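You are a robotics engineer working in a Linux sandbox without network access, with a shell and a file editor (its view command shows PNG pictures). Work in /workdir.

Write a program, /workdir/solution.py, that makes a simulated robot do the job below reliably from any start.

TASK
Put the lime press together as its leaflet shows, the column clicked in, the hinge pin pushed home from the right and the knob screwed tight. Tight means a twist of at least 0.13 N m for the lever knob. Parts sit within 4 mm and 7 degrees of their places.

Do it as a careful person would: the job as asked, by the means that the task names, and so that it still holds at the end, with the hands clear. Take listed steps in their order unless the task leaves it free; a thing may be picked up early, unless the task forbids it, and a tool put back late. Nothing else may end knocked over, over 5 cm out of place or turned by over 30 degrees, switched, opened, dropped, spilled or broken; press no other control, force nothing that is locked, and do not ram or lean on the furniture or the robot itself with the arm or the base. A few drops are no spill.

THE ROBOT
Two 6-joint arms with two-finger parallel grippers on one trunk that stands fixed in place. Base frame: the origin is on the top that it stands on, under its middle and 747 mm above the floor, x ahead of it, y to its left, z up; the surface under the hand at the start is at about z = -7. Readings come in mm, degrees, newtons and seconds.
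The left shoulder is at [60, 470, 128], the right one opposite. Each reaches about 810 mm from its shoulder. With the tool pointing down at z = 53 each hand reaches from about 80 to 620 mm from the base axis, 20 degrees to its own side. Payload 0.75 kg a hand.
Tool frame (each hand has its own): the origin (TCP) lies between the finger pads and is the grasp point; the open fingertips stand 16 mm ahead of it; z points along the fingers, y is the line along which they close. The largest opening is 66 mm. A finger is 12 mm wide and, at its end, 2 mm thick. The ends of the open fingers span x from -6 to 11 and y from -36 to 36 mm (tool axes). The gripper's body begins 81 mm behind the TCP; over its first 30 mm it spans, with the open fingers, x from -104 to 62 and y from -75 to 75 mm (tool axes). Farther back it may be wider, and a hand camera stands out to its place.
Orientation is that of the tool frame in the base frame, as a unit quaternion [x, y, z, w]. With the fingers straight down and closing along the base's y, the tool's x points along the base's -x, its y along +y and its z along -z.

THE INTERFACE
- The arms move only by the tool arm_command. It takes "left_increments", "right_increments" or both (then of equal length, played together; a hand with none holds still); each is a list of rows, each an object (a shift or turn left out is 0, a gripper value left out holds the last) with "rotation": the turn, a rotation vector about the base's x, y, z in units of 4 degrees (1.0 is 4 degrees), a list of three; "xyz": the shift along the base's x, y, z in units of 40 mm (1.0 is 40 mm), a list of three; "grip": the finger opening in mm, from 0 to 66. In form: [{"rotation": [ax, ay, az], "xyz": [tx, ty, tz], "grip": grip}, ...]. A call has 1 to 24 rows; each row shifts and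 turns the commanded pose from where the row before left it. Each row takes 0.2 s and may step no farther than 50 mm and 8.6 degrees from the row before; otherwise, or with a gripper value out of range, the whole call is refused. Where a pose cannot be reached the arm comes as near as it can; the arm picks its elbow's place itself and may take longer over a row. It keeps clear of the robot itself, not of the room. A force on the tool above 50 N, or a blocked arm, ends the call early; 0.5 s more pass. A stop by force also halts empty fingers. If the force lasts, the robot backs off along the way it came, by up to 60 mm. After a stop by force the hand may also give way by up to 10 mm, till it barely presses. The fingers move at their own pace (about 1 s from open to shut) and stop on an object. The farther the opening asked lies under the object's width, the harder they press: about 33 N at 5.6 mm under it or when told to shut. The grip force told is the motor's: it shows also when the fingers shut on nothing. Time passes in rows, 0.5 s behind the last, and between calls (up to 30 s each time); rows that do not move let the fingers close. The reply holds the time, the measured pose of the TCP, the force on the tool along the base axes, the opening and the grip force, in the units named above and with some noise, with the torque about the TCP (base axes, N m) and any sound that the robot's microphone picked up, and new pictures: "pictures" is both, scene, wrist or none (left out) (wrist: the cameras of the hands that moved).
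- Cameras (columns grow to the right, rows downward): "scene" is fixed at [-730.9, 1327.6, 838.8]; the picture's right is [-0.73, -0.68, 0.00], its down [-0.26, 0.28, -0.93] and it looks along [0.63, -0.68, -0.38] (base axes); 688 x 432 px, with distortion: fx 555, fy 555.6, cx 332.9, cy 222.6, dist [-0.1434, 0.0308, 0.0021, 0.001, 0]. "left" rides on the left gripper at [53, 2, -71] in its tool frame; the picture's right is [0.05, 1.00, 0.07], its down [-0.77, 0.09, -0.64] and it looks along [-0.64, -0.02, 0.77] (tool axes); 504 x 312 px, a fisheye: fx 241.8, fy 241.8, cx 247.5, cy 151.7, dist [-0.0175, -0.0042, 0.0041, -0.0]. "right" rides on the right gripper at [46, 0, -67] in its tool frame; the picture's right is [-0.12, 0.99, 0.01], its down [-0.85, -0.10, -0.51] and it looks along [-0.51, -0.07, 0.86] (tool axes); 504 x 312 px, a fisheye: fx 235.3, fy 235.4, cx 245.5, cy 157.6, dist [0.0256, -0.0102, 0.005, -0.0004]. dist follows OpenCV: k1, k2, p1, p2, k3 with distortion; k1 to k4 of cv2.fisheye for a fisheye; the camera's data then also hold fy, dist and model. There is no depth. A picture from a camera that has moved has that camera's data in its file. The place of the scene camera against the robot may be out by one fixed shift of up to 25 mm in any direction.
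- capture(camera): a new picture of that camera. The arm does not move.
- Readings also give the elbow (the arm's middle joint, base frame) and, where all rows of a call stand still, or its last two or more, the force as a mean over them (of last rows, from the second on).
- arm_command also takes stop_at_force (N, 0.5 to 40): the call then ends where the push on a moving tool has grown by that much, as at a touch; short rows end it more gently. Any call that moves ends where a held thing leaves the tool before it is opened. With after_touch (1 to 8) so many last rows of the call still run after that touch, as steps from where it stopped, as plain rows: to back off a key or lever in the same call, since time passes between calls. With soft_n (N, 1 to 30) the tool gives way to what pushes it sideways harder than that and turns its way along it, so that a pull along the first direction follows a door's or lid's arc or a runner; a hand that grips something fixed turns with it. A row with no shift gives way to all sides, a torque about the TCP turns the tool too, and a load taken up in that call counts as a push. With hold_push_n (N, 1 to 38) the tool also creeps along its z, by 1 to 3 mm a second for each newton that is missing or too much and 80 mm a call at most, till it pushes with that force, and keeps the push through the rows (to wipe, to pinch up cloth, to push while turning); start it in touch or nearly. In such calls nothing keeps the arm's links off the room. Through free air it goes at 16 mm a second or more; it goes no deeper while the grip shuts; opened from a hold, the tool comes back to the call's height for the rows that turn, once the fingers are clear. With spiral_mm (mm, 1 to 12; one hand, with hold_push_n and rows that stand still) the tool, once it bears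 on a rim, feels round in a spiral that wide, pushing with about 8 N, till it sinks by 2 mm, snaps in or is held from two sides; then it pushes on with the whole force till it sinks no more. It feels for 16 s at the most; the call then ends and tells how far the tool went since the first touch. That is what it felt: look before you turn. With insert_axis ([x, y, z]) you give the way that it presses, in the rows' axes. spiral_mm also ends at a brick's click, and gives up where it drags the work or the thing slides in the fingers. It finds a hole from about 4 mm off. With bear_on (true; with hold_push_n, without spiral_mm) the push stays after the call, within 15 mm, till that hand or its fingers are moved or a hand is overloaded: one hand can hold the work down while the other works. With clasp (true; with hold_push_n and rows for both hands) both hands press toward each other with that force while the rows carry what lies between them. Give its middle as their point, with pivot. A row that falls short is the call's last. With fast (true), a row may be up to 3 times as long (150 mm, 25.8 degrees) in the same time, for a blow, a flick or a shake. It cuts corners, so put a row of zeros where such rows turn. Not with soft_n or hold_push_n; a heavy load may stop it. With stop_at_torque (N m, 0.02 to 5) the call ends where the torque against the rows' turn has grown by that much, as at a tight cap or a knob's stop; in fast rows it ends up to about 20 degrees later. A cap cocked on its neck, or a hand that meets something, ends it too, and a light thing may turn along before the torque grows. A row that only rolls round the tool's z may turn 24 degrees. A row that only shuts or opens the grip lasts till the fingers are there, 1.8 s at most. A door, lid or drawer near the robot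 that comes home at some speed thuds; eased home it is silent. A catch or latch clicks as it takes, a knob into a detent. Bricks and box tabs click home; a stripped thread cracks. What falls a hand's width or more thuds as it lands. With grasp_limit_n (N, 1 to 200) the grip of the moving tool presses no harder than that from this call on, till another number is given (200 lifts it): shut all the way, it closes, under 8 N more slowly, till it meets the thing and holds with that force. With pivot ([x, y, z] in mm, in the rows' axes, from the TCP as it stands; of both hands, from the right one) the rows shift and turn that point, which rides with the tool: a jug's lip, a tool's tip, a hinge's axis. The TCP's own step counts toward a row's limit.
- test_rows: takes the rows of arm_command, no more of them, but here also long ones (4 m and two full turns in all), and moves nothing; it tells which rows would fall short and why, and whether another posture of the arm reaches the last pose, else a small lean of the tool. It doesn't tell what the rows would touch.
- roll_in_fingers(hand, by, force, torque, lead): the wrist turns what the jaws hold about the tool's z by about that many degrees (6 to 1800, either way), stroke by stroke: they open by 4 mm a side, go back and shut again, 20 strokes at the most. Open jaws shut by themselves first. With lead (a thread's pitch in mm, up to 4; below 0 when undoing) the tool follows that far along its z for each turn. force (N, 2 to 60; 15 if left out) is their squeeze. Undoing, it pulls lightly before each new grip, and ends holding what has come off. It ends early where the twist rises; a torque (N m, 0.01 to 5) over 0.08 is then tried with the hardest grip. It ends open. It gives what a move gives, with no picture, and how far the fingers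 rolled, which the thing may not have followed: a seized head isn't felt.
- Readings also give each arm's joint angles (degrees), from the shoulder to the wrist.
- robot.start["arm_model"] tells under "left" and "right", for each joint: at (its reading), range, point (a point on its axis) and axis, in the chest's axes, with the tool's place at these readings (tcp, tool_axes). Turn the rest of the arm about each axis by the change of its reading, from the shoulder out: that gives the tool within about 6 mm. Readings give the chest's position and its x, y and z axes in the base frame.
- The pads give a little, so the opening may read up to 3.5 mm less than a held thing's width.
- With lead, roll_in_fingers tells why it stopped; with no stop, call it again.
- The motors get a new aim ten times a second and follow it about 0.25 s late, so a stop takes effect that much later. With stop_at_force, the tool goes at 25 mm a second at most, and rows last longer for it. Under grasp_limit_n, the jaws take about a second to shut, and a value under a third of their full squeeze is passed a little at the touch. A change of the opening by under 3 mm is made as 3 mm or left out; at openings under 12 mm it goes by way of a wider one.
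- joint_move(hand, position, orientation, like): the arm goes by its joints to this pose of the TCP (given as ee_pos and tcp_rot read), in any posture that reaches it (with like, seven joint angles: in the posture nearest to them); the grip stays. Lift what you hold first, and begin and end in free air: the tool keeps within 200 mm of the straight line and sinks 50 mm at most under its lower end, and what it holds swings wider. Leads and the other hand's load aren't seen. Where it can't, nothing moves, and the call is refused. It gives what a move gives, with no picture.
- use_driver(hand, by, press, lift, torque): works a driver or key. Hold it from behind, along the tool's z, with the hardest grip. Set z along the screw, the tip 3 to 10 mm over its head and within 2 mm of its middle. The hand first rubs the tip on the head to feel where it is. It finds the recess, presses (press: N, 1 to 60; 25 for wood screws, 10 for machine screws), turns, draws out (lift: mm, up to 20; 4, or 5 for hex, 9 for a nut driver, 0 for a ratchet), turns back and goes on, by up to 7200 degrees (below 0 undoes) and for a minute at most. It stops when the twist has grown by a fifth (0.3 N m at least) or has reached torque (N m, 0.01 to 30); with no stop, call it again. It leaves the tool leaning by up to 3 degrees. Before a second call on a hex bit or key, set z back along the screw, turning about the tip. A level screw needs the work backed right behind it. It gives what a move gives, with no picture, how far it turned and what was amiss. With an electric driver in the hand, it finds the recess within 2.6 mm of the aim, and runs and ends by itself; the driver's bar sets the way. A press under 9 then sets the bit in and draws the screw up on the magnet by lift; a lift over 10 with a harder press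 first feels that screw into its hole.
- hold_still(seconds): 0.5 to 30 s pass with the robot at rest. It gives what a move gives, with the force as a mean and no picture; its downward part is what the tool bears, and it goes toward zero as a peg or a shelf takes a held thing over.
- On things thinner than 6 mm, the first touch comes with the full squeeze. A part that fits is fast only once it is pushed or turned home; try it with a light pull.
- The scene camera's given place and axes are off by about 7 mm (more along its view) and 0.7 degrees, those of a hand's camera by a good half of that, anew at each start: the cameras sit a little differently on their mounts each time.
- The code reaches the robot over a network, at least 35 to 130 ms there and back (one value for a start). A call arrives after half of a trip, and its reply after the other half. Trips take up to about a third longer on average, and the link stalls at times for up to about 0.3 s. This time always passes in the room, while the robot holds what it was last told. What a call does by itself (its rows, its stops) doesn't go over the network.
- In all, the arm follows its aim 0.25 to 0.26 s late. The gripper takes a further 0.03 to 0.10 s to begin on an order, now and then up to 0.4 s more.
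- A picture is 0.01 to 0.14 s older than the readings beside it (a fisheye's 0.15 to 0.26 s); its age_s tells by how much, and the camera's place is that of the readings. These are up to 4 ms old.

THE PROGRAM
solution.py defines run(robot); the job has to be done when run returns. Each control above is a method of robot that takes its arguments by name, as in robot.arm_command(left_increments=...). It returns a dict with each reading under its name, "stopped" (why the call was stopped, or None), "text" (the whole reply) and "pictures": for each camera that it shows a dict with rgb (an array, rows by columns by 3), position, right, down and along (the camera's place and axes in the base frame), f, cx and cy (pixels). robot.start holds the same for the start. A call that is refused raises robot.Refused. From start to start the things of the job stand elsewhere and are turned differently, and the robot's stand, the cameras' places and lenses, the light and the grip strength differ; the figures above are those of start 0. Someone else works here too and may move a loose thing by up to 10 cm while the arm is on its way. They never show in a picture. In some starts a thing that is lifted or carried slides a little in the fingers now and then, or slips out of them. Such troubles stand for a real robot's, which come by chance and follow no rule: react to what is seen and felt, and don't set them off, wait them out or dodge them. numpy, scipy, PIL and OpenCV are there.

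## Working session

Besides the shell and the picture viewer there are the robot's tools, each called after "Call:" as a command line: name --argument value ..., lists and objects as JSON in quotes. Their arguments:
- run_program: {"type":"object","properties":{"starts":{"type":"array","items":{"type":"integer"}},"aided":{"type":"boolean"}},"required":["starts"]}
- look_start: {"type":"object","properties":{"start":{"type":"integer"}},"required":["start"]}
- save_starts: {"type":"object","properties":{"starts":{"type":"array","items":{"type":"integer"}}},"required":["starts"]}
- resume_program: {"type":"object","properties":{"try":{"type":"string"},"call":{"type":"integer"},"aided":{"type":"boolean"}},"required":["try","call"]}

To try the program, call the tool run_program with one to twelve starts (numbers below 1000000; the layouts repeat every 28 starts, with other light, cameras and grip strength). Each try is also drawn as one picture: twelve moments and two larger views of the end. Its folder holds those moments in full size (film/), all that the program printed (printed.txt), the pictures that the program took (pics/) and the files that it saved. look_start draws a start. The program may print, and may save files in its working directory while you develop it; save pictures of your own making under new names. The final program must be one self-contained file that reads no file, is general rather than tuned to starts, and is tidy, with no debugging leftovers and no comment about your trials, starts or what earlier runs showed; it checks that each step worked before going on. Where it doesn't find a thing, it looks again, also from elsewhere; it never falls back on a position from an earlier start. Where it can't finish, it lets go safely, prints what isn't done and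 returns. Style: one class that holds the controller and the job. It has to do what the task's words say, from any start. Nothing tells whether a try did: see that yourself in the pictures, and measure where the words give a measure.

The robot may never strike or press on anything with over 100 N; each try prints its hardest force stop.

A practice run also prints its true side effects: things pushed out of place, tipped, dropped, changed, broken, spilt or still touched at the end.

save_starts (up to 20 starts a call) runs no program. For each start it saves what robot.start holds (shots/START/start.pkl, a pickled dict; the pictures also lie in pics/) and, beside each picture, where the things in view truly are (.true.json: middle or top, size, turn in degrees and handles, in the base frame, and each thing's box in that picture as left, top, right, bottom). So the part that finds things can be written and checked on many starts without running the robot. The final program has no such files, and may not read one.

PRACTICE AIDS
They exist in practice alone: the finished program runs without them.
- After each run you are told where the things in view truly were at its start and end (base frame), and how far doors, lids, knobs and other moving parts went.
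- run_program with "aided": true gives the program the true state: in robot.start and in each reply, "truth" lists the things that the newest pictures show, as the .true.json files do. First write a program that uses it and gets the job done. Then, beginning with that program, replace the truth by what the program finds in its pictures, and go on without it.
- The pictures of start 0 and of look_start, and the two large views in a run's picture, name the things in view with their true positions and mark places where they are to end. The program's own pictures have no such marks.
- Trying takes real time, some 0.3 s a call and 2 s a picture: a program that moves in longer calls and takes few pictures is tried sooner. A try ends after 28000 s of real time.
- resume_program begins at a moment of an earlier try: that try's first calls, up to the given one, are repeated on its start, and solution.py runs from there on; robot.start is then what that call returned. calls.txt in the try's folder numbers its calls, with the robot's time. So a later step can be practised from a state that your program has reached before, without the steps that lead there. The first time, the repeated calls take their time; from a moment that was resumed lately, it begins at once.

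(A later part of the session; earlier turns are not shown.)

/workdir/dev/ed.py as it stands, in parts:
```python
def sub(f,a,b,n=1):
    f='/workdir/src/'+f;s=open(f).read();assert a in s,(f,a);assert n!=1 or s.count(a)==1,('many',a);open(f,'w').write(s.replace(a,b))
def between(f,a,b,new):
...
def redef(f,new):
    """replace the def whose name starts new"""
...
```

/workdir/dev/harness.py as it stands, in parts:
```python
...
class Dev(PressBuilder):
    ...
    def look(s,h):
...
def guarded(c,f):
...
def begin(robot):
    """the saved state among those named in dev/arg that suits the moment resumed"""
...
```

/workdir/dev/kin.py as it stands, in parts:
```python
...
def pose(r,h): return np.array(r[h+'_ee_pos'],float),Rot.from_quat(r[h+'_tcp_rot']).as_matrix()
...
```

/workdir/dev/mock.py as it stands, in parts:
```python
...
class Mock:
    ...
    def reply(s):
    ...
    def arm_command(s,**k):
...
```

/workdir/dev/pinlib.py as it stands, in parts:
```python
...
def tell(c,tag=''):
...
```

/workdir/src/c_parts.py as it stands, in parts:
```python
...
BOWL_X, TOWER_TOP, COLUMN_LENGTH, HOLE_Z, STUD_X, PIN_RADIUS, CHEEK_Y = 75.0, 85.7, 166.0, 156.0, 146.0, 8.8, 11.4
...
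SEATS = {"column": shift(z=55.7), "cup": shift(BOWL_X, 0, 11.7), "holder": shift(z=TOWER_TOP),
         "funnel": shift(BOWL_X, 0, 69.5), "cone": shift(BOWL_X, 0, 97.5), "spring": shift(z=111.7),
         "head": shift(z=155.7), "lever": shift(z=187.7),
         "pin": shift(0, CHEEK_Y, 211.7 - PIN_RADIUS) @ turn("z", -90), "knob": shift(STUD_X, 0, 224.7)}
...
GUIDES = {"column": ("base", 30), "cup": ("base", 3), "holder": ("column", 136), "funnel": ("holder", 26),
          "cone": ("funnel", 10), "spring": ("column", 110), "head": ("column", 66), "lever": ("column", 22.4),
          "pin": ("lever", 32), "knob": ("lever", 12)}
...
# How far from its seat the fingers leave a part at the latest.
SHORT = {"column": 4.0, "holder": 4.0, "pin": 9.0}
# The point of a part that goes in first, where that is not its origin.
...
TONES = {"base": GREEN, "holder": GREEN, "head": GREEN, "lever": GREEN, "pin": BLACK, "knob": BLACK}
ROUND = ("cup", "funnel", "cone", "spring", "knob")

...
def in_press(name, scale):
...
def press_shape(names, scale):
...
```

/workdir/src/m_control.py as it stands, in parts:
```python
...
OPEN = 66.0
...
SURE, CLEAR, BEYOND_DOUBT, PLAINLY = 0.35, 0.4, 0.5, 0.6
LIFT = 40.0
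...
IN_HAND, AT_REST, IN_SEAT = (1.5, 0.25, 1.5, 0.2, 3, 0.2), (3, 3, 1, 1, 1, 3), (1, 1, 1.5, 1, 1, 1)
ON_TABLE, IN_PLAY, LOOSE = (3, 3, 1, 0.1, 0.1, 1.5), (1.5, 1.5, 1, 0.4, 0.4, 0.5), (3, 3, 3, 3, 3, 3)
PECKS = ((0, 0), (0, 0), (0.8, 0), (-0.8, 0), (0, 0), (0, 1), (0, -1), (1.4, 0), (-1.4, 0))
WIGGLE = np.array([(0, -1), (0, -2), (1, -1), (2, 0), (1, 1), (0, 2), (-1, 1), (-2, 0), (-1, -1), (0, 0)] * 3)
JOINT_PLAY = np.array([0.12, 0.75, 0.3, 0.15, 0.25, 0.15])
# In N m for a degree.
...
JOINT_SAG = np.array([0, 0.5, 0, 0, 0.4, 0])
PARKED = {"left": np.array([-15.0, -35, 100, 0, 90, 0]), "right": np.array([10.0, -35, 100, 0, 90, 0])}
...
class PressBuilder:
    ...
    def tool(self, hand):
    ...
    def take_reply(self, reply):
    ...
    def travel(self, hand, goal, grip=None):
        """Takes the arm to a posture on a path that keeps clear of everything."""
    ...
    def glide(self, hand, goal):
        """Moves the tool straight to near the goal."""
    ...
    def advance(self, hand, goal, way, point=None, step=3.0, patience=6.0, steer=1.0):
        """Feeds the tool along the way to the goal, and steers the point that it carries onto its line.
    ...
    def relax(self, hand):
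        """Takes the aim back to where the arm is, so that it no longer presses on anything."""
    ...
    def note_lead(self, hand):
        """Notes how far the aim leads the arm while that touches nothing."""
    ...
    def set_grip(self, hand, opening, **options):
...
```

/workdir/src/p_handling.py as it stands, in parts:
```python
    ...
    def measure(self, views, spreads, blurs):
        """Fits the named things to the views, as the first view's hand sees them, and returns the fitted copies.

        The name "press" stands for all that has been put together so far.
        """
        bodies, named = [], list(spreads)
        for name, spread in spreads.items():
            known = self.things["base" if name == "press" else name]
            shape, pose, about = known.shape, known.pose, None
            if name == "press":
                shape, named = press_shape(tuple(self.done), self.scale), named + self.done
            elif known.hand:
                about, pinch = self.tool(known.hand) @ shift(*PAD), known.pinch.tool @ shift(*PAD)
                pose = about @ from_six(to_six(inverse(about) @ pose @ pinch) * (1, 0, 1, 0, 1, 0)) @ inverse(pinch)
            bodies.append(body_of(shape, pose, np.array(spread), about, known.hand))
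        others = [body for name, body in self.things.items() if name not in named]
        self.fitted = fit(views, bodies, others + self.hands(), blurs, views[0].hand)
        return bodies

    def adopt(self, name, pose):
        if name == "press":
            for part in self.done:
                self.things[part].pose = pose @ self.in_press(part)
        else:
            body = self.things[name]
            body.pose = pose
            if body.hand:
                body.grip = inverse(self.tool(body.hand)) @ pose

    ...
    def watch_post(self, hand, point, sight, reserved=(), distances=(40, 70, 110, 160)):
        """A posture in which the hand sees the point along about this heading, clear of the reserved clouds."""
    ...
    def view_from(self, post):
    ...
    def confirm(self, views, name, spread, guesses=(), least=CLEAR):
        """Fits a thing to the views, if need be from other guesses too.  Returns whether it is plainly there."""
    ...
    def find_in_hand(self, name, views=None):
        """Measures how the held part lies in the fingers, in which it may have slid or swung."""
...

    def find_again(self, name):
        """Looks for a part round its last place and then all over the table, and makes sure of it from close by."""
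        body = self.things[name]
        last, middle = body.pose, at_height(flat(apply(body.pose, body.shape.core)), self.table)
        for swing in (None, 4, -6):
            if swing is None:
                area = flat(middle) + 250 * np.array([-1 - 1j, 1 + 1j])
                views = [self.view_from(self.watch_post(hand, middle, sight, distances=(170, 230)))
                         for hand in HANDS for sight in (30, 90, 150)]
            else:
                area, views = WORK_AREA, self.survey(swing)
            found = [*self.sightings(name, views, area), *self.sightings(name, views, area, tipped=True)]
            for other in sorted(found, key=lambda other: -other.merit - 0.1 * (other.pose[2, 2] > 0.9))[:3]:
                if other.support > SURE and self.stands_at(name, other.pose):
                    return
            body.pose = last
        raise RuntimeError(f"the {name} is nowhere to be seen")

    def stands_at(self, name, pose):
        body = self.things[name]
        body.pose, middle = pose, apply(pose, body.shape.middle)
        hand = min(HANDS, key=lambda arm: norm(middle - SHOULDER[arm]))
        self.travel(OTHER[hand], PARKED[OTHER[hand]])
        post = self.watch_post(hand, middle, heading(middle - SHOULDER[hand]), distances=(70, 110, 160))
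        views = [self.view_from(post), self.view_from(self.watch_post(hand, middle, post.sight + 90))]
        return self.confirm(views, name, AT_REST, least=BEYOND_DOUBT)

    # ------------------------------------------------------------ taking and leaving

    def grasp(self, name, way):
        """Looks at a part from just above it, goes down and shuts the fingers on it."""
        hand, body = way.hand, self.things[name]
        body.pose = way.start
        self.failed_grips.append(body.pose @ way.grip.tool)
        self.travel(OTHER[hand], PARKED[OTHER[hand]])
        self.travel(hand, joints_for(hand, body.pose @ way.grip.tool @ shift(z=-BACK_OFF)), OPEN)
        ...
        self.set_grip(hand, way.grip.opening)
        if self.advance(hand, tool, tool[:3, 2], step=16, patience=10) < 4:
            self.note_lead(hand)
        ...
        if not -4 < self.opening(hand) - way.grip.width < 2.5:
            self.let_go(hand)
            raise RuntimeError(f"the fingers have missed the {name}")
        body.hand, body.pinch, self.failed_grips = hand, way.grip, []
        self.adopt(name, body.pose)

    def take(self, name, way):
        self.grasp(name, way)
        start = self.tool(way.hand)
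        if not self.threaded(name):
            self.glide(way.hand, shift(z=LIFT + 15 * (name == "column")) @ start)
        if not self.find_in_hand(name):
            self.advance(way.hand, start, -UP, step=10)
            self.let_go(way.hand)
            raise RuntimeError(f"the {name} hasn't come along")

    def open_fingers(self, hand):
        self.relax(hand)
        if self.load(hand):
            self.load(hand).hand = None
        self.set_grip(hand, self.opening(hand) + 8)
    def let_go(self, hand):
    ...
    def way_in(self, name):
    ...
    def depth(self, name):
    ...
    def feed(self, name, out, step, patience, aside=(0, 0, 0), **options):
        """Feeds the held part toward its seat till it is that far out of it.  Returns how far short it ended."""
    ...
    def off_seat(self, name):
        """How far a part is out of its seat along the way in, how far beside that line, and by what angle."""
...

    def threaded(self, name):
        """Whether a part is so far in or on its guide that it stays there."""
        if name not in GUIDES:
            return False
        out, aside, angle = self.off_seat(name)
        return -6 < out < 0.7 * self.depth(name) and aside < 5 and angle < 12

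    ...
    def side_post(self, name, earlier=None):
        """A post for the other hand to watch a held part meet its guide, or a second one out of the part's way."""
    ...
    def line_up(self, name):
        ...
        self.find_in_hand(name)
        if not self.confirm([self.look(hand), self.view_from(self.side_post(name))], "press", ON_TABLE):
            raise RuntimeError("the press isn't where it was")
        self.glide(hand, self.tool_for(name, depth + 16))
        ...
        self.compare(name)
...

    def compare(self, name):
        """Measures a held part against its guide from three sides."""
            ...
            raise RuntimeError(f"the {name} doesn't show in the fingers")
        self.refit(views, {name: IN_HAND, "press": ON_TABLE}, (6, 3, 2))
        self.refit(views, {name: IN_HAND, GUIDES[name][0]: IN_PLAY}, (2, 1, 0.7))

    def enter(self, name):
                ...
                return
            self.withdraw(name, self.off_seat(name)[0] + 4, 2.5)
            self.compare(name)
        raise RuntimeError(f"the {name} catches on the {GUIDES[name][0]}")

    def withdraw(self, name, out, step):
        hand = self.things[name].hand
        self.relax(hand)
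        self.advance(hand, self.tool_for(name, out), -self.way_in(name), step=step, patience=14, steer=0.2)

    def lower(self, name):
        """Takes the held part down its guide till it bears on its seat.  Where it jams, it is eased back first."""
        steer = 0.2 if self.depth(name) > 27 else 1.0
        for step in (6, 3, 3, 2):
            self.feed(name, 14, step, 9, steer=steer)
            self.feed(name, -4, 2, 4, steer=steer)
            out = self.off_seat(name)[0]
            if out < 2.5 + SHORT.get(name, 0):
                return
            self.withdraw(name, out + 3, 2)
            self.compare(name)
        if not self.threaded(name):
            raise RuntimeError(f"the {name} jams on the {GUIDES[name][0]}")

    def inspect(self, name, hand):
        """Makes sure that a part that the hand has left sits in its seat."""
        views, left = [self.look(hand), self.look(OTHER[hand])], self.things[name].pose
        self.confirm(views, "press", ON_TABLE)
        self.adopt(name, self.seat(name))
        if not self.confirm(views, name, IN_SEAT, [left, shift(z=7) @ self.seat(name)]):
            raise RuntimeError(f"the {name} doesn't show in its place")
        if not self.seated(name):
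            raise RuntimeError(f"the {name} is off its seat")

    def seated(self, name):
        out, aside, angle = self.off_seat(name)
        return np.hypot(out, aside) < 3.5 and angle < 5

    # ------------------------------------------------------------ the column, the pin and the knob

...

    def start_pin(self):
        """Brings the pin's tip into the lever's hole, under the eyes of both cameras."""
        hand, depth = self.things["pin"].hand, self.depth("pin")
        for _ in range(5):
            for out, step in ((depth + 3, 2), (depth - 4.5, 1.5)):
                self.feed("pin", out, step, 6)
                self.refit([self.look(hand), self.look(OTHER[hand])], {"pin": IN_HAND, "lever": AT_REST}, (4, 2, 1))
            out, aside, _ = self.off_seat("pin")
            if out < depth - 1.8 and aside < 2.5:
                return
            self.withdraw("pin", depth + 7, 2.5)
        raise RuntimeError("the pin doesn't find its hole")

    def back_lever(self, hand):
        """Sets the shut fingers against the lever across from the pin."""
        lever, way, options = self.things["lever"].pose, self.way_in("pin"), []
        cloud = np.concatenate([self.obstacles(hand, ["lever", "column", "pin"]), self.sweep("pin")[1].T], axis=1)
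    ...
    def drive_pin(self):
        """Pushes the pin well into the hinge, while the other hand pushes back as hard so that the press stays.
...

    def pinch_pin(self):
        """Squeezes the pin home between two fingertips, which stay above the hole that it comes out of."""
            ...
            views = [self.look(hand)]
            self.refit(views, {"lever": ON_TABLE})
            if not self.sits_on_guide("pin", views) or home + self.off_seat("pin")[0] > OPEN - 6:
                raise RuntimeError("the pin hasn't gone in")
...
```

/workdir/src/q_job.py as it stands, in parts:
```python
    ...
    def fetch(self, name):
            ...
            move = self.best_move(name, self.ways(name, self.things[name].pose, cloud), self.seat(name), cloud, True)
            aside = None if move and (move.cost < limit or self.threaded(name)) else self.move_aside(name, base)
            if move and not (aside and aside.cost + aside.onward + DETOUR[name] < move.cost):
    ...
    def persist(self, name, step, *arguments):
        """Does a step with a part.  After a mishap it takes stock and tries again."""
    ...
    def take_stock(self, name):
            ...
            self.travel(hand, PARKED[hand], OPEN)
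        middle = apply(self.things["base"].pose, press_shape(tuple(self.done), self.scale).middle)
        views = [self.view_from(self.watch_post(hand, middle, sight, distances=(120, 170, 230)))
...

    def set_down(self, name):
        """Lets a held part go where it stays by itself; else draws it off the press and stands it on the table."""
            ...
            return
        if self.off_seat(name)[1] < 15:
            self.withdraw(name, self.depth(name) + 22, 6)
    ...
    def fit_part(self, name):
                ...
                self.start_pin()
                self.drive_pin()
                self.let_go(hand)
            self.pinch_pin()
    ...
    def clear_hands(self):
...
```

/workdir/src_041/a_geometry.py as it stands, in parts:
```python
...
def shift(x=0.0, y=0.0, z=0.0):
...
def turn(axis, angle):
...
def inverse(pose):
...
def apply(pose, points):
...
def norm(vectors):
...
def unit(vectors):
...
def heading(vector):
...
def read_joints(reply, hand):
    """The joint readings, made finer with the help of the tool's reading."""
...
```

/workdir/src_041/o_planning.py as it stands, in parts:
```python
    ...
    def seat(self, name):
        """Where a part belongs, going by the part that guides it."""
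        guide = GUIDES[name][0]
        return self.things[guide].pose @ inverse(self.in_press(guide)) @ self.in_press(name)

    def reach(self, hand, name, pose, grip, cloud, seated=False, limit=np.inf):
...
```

```bash
cd /workdir/dev && cat > /tmp/e.py <<'EOF'
from ed import *
import re
f='m_control.py'
between(f,'WIGGLE = ','JOINT_PLAY = ','')
redef(f,'''
    def command(self, hand, aims, grip=None, **options):
        """Aims the arm at these postures, one in each row.  Returns why it stopped early, or None."""
        for first in range(0, len(aims), 24):
            rows = self.rows(hand, aims[first:first + 24])
            if grip is not None and not first:
                rows[0]["grip"] = float(np.clip(grip, 0, OPEN))
            self.take_reply(self.robot.arm_command(**{hand + "_increments": rows}, **options))
            if self.reply["stopped"]:
                self.aim[hand], self.lead[hand] = read_joints(self.reply, hand), -JOINT_SAG
                return self.reply["stopped"]
        return None
''')
sub('c_parts.py','ROUND = ("cup", "funnel", "cone", "spring", "knob")','ROUND, HINGED = ("cup", "funnel", "cone", "spring", "knob"), ("lever", "pin", "knob")')
f='p_handling.py'
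sub(f,'''The name "press" stands for all that has been put together so far.''','''The name "press" stands for all that has been put together so far, but for what has play in the hinge.''')
sub(f,'''shape, named = press_shape(tuple(self.done), self.scale), named + self.done''','''rigid = [part for part in self.done if part not in HINGED]
                shape, named = press_shape(tuple(rigid), self.scale), named + rigid''')
sub(f,'''            for part in self.done:
                self.things[part].pose = pose @ self.in_press(part)
''','''            move = pose @ inverse(self.things["base"].pose)
            for part in self.done:
                self.things[part].pose = move @ self.things[part].pose if part in HINGED else pose @ self.in_press(part)
''')
sub(f,'''    def find_again(self, name):''','''    def find_guide(self, name, views):
        """Measures what a part is fitted to: the press, or the lever, which may swing aside on it."""
        if GUIDES[name][0] != "lever":
            return self.confirm(views, "press", ON_TABLE)
        return self.confirm(views, "lever", AT_REST, [self.seat("lever") @ turn("z", swing) for swing in (0, 4, -4)])

    def find_on_guide(self, name, views, least=CLEAR):
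        """Looks for a part all along its way into its seat."""
        before, outs = self.things[name].pose, np.arange(0, self.depth(name), 6 + self.depth(name) / 25)
        guesses = [shift(*-out * self.way_in(name)) @ self.seat(name) for out in outs]
        if self.confirm(views, name, LOOSE, guesses, least) and self.in_line(name):
            return True
        self.adopt(name, before)
        return False

    def find_again(self, name):''')
sub(f,'''                if other.support > SURE and self.stands_at(name, other.pose):
                    return
''','''                body.pose = other.pose
                if other.support > SURE and self.confirm(self.close_views(name), name, AT_REST, least=BEYOND_DOUBT):
                    return
''')
between(f,'    def stands_at','    # ------------------------------------------------------------ taking and','''    def close_views(self, name):
        middle = apply(self.things[name].pose, self.shape(name).middle)
        hand = min(HANDS, key=lambda arm: norm(middle - SHOULDER[arm]))
        self.travel(OTHER[hand], PARKED[OTHER[hand]])
        post = self.watch_post(hand, middle, heading(middle - SHOULDER[hand]), distances=(70, 110, 160))
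        return [self.view_from(post), self.view_from(self.watch_post(hand, middle, post.sight + 90))]

    def press_views(self, hands):
        middle = apply(self.things["base"].pose, press_shape(tuple(self.done), self.scale).middle)
        return [self.view_from(self.watch_post(hand, middle, sight, distances=(120, 170, 230)))
                for hand, sight in zip(hands, (135, 45))]

''')
sub(f,'step=16, patience=10','step=12, patience=20')
redef(f,'''
    def take(self, name, way):
        self.grasp(name, way)
        start = self.tool(way.hand)
        if not self.in_line(name):
            self.glide(way.hand, shift(z=LIFT + 15 * (name == "column")) @ start)
        elif not self.threaded(name):
            self.withdraw(name, self.depth(name) + 22, 6)
        if not self.find_in_hand(name):
            if not self.in_line(name):
                self.advance(way.hand, start, -UP, step=10)
                self.let_go(way.hand)
            raise RuntimeError(f"the {name} hasn't come along")
''')
redef(f,'''
    def threaded(self, name):
        """Whether a part is so far in or on its guide that it stays there."""
        out, aside, angle = self.off_seat(name)
        return -6 < out < 0.7 * self.depth(name) and aside < 5 and angle < 12
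''')
sub(f,'''    def threaded(self''','''    def in_line(self, name):
        """Whether a part is on its way into its seat."""
        out, aside, _ = self.off_seat(name)
        return -12 < out < self.depth(name) + 30 and aside < 15

    def threaded(self''')
sub(f,'''        if not self.confirm([self.look(hand), self.view_from(self.side_post(name))], "press", ON_TABLE):
            raise RuntimeError("the press isn't where it was")''','''        if not self.find_guide(name, [self.look(hand), self.view_from(self.side_post(name))]):
            raise RuntimeError(f"the {GUIDES[name][0]} isn't where it was")''')
sub(f,'''        self.refit(views, {name: IN_HAND, "press": ON_TABLE}, (6, 3, 2))
        self.refit(views, {name: IN_HAND, GUIDES[name][0]: IN_PLAY}, (2, 1, 0.7))''','''        guide = GUIDES[name][0]
        self.refit(views, {name: IN_HAND, guide if guide in HINGED else "press": ON_TABLE}, (6, 3, 2))
        self.refit(views, {name: IN_HAND, guide: IN_PLAY}, (2, 1, 0.7))''')
sub(f,'''            self.withdraw(name, self.off_seat(name)[0] + 4, 2.5)
            self.compare(name)
''','''            self.ease_back(name)
''')
redef(f,'''
    def withdraw(self, name, out, step):
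        """Draws the held part straight back till it is that far out of its seat."""
        hand, back = self.things[name].hand, -self.way_in(name)
        self.relax(hand)
        goal = shift(*(out - self.off_seat(name)[0]) * back) @ self.tool(hand)
        self.advance(hand, goal, back, step=step, patience=14, steer=0.5)

    def ease_back(self, name):
        """Frees a part that has caught, measures it anew, and takes a run-up."""
        self.withdraw(name, self.off_seat(name)[0] + 6, 2.5)
        self.compare(name)
        if self.feed(name, self.off_seat(name)[0] - 2, 1.5, 10, steer=0.5) < 1:
            self.note_lead(self.things[name].hand)
''')
sub(f,'''            out = self.off_seat(name)[0]
            if out < 2.5 + SHORT.get(name, 0):
                return
            self.withdraw(name, out + 3, 2)
            self.compare(name)
''','''            if self.off_seat(name)[0] < 2.5 + SHORT.get(name, 0):
                return
            self.ease_back(name)
''')
redef(f,'''
    def inspect(self, name, hand):
        """Makes sure that a part that the hand has left sits in its seat."""
        left, middle = self.things[name].pose, apply(self.seat(name), self.shape(name).core)
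        post = self.watch_post(OTHER[hand], middle, heading(self.things["base"].pose[:2, 1]), distances=(70, 110, 160))
        views = [self.look(hand), self.view_from(post)]
        self.find_guide(name, views)
        self.adopt(name, self.seat(name))
        if not self.confirm(views, name, IN_SEAT, [left, shift(z=7) @ self.seat(name)]):
            raise RuntimeError(f"the {name} doesn't show in its place")
        out, aside, angle = self.off_seat(name)
        if abs(out) > 3.5 or aside > 3.5 or angle > 5:
            raise RuntimeError(f"the {name} is off its seat")
''')
between(f,'    def seated(','    # ------------------------------------------------------------ the column','')
between(f,'    def start_pin(','    def pinch_pin','''    def start_pin(self):
        """Feeds the pin half way through the hinge under the eyes of both cameras, too lightly to wedge it."""
        hand, half_way = self.things["pin"].hand, 0.55 * self.depth("pin")
        for along, up in PECKS:
            post, stalls = self.side_post("pin"), 0
            while stalls < 3:
                before = self.off_seat("pin")[0]
                self.feed("pin", max(before - 7, half_way - 3), 1.5, 4, self.seat("pin")[:3, :3] @ (0, along, up))
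                self.refit([self.look(hand), self.view_from(post)], {"pin": IN_HAND, "lever": AT_REST}, (4, 2, 1))
                if self.threaded("pin") and self.off_seat("pin")[0] < half_way:
                    return
                stalls += before - self.off_seat("pin")[0] < 1.5
            self.ease_back("pin")
        raise RuntimeError("the pin doesn't find its hole")

''')
sub(f,'''            self.refit(views, {"lever": ON_TABLE})
            if not self.sits_on_guide("pin", views) or''','''            self.refit(views, {"lever": ON_TABLE})
            if not self.find_on_guide("pin", views) or''')
open('/workdir/src/'+f,'a').write('''
    def straighten_lever(self, hand):
        """Takes the lever, which the twist has swung aside, back to the middle of its play by the knob."""
        self.set_grip(hand, 0, grasp_limit_n=8)
        for _ in range(3):
            views = self.press_views([OTHER[hand]] * 2)
            if self.confirm(views, "press", ON_TABLE) and self.find_guide("knob", views):
                across = self.things["base"].pose[:3, 1]
                back = -self.scale * STUD_X * (self.things["lever"].pose[:3, 0] @ across) * across
                if norm(back) < 2.5:
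                    return
                self.advance(hand, shift(*back) @ self.tool(hand), unit(back), step=2, patience=12)
                self.note_lead(hand)
''')
sub('c_parts.py','"pin": 9.0','"pin": 12.0')
f='q_job.py'
sub(f,'move.cost < limit or self.threaded(name)','move.cost < limit or self.in_line(name)')
between(f,'        middle = apply(self.things["base"].pose, press_shape','    def set_down','''        if not self.confirm(self.press_views(HANDS), "press", ON_TABLE):
            self.find_again("base")
            for part in self.done:
                self.things[part].pose = self.things["base"].pose @ self.in_press(part)
        if name != "base":
            views = self.in_line(name) and self.close_views(name)
            if not (views and self.find_guide(name, views) and self.find_on_guide(name, views, BEYOND_DOUBT)):
                self.find_again(name)

''')
sub(f,'if self.off_seat(name)[1] < 15:','if self.in_line(name):')
sub(f,'''                self.drive_pin()
''','')
sub(f,'''            self.let_go(hand)
            self.travel(OTHER[hand], self.watch_post(OTHER[hand], body.pose[:3, 3], 90).posture)
''','''            self.straighten_lever(hand)
            self.let_go(hand)
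''')
EOF
PYTHONPATH=. python3 /tmp/e.py && python3 -c "import lib" && cd .. && cat > dev/rest.py <<'EOF'
import sys; sys.path.insert(0,'/workdir/dev')
from pinlib import *
class D2(Dev):
    def refit(c,views,sp,*a):
        r=super().refit(views,sp,*a)
        if list(sp)==['pin','lever'] and 'pin' in c.robot.truth: tell(c)
        return r
def run(robot):
    c=begin(robot);c.__class__=D2
    def f():
        for n in SEATS:
            if n not in c.done: c.persist(n,c.fit_part,n)
        c.clear_hands()
    guarded(c,f)
EOF
cp dev/rest.py solution.py; echo "04[15]_*/state_pin_[0-9]*.pkl" > dev/arg; ls runs/04[15]_*/state_pin_[0-9]*.pkl
```

```text
runs/041_start29/state_pin_677.pkl
runs/041_start37/state_pin_680.pkl
runs/041_start39/state_pin_711.pkl
runs/041_start40/state_pin_939.pkl
runs/041_start42/state_pin_1159.pkl
runs/041_start42/state_pin_1246.pkl
runs/041_start42/state_pin_1256.pkl
runs/041_start42/state_pin_1266.pkl
runs/041_start42/state_pin_1276.pkl
runs/041_start42/state_pin_1286.pkl
runs/045_start30/state_pin_787.pkl
runs/045_start31/state_pin_713.pkl
runs/045_start31/state_pin_751.pkl
runs/045_start32/state_pin_795.pkl
runs/045_start33/state_pin_667.pkl
runs/045_start34/state_pin_1095.pkl
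runs/045_start34/state_pin_1176.pkl
runs/045_start34/state_pin_1256.pkl
runs/045_start34/state_pin_718.pkl
runs/045_start34/state_pin_880.pkl
runs/045_start34/state_pin_961.pkl
runs/045_start35/state_pin_1034.pkl
runs/045_start35/state_pin_1235.pkl
runs/045_start35/state_pin_1491.pkl
runs/045_start35/state_pin_723.pkl
runs/045_start35/state_pin_869.pkl
runs/045_start42/state_pin_706.pkl
```

```bash
cd /workdir/dev && python3 -c "
from ed import *
sub('p_handling.py','return -12 < out < self.depth(name) + 30 and aside < 15','return GUIDES[name][0] in self.done and -12 < out < self.depth(name) + 30 and aside < 15')"
```

```text
(no output)
```

Call:
resume_program --try "045_start35" --call 723 --aided true

```text
start 35: the program ran to its end; ended at 4227 s after 3210 calls; force stops 0; side effects: press pin is still touched; picture: runs/053_start35/film.png
truly, at the start (base frame, mm): lime press base middle [349.0, -48.0, 39.0], turned -98.0 degrees; steel juice cup middle [201.0, -142.0, 20.0], turned 109.0 degrees; funnel holder middle [420.0, -200.0, 8.0], turned -83.0 degrees; press funnel middle [467.0, 222.0, 14.0], turned 89.0 degrees; strainer cone middle [71.0, -87.0, 13.0], turned 50.0 degrees; return spring middle [327.0, -360.0, 17.0], turned 38.0 degrees; press head middle [439.0, -304.0, 11.0], turned -93.0 degrees; press lever middle [510.0, 28.0, 20.0], turned -20.0 degrees; hinge pin middle [278.0, 271.0, 4.0], turned -10.0 degrees; press column middle [392.0, 196.0, 89.0], turned 99.0 degrees; lever knob middle [165.0, -13.0, 10.0], turned -137.0 degrees; press parts rack middle [323.0, 151.0, 15.0], turned -87.0 degrees; lime press leaflet middle [607.0, -357.0, 118.0], turned -89.0 degrees; green clay cup middle [318.0,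 409.0, 20.0], turned -80.0 degrees
truly, at the end (base frame, mm): lime press base middle [325.0, -31.0, 39.0], turned 22.0 degrees; steel juice cup middle [334.0, -55.0, 31.0], turned 84.0 degrees; funnel holder middle [323.0, -26.0, 95.0], turned 22.0 degrees; press funnel middle [335.0, -54.0, 84.0], turned -172.0 degrees; strainer cone middle [335.0, -54.0, 111.0], turned 22.0 degrees; return spring middle [306.0, 16.0, 131.0], turned 26.0 degrees; press head middle [322.0, -23.0, 169.0], turned 22.0 degrees; press lever middle [333.0, -49.0, 210.0], turned 22.0 degrees; hinge pin middle [334.0, 32.0, 212.0], turned 23.0 degrees; press column middle [305.0, 17.0, 136.0], turned 22.0 degrees; lever knob middle [165.0, -13.0, 10.0], turned -137.0 degrees; press parts rack middle [323.0, 151.0, 15.0], turned -86.0 degrees; green clay cup middle [318.0, 409.0, 20.0], turned -80.0 degrees
```

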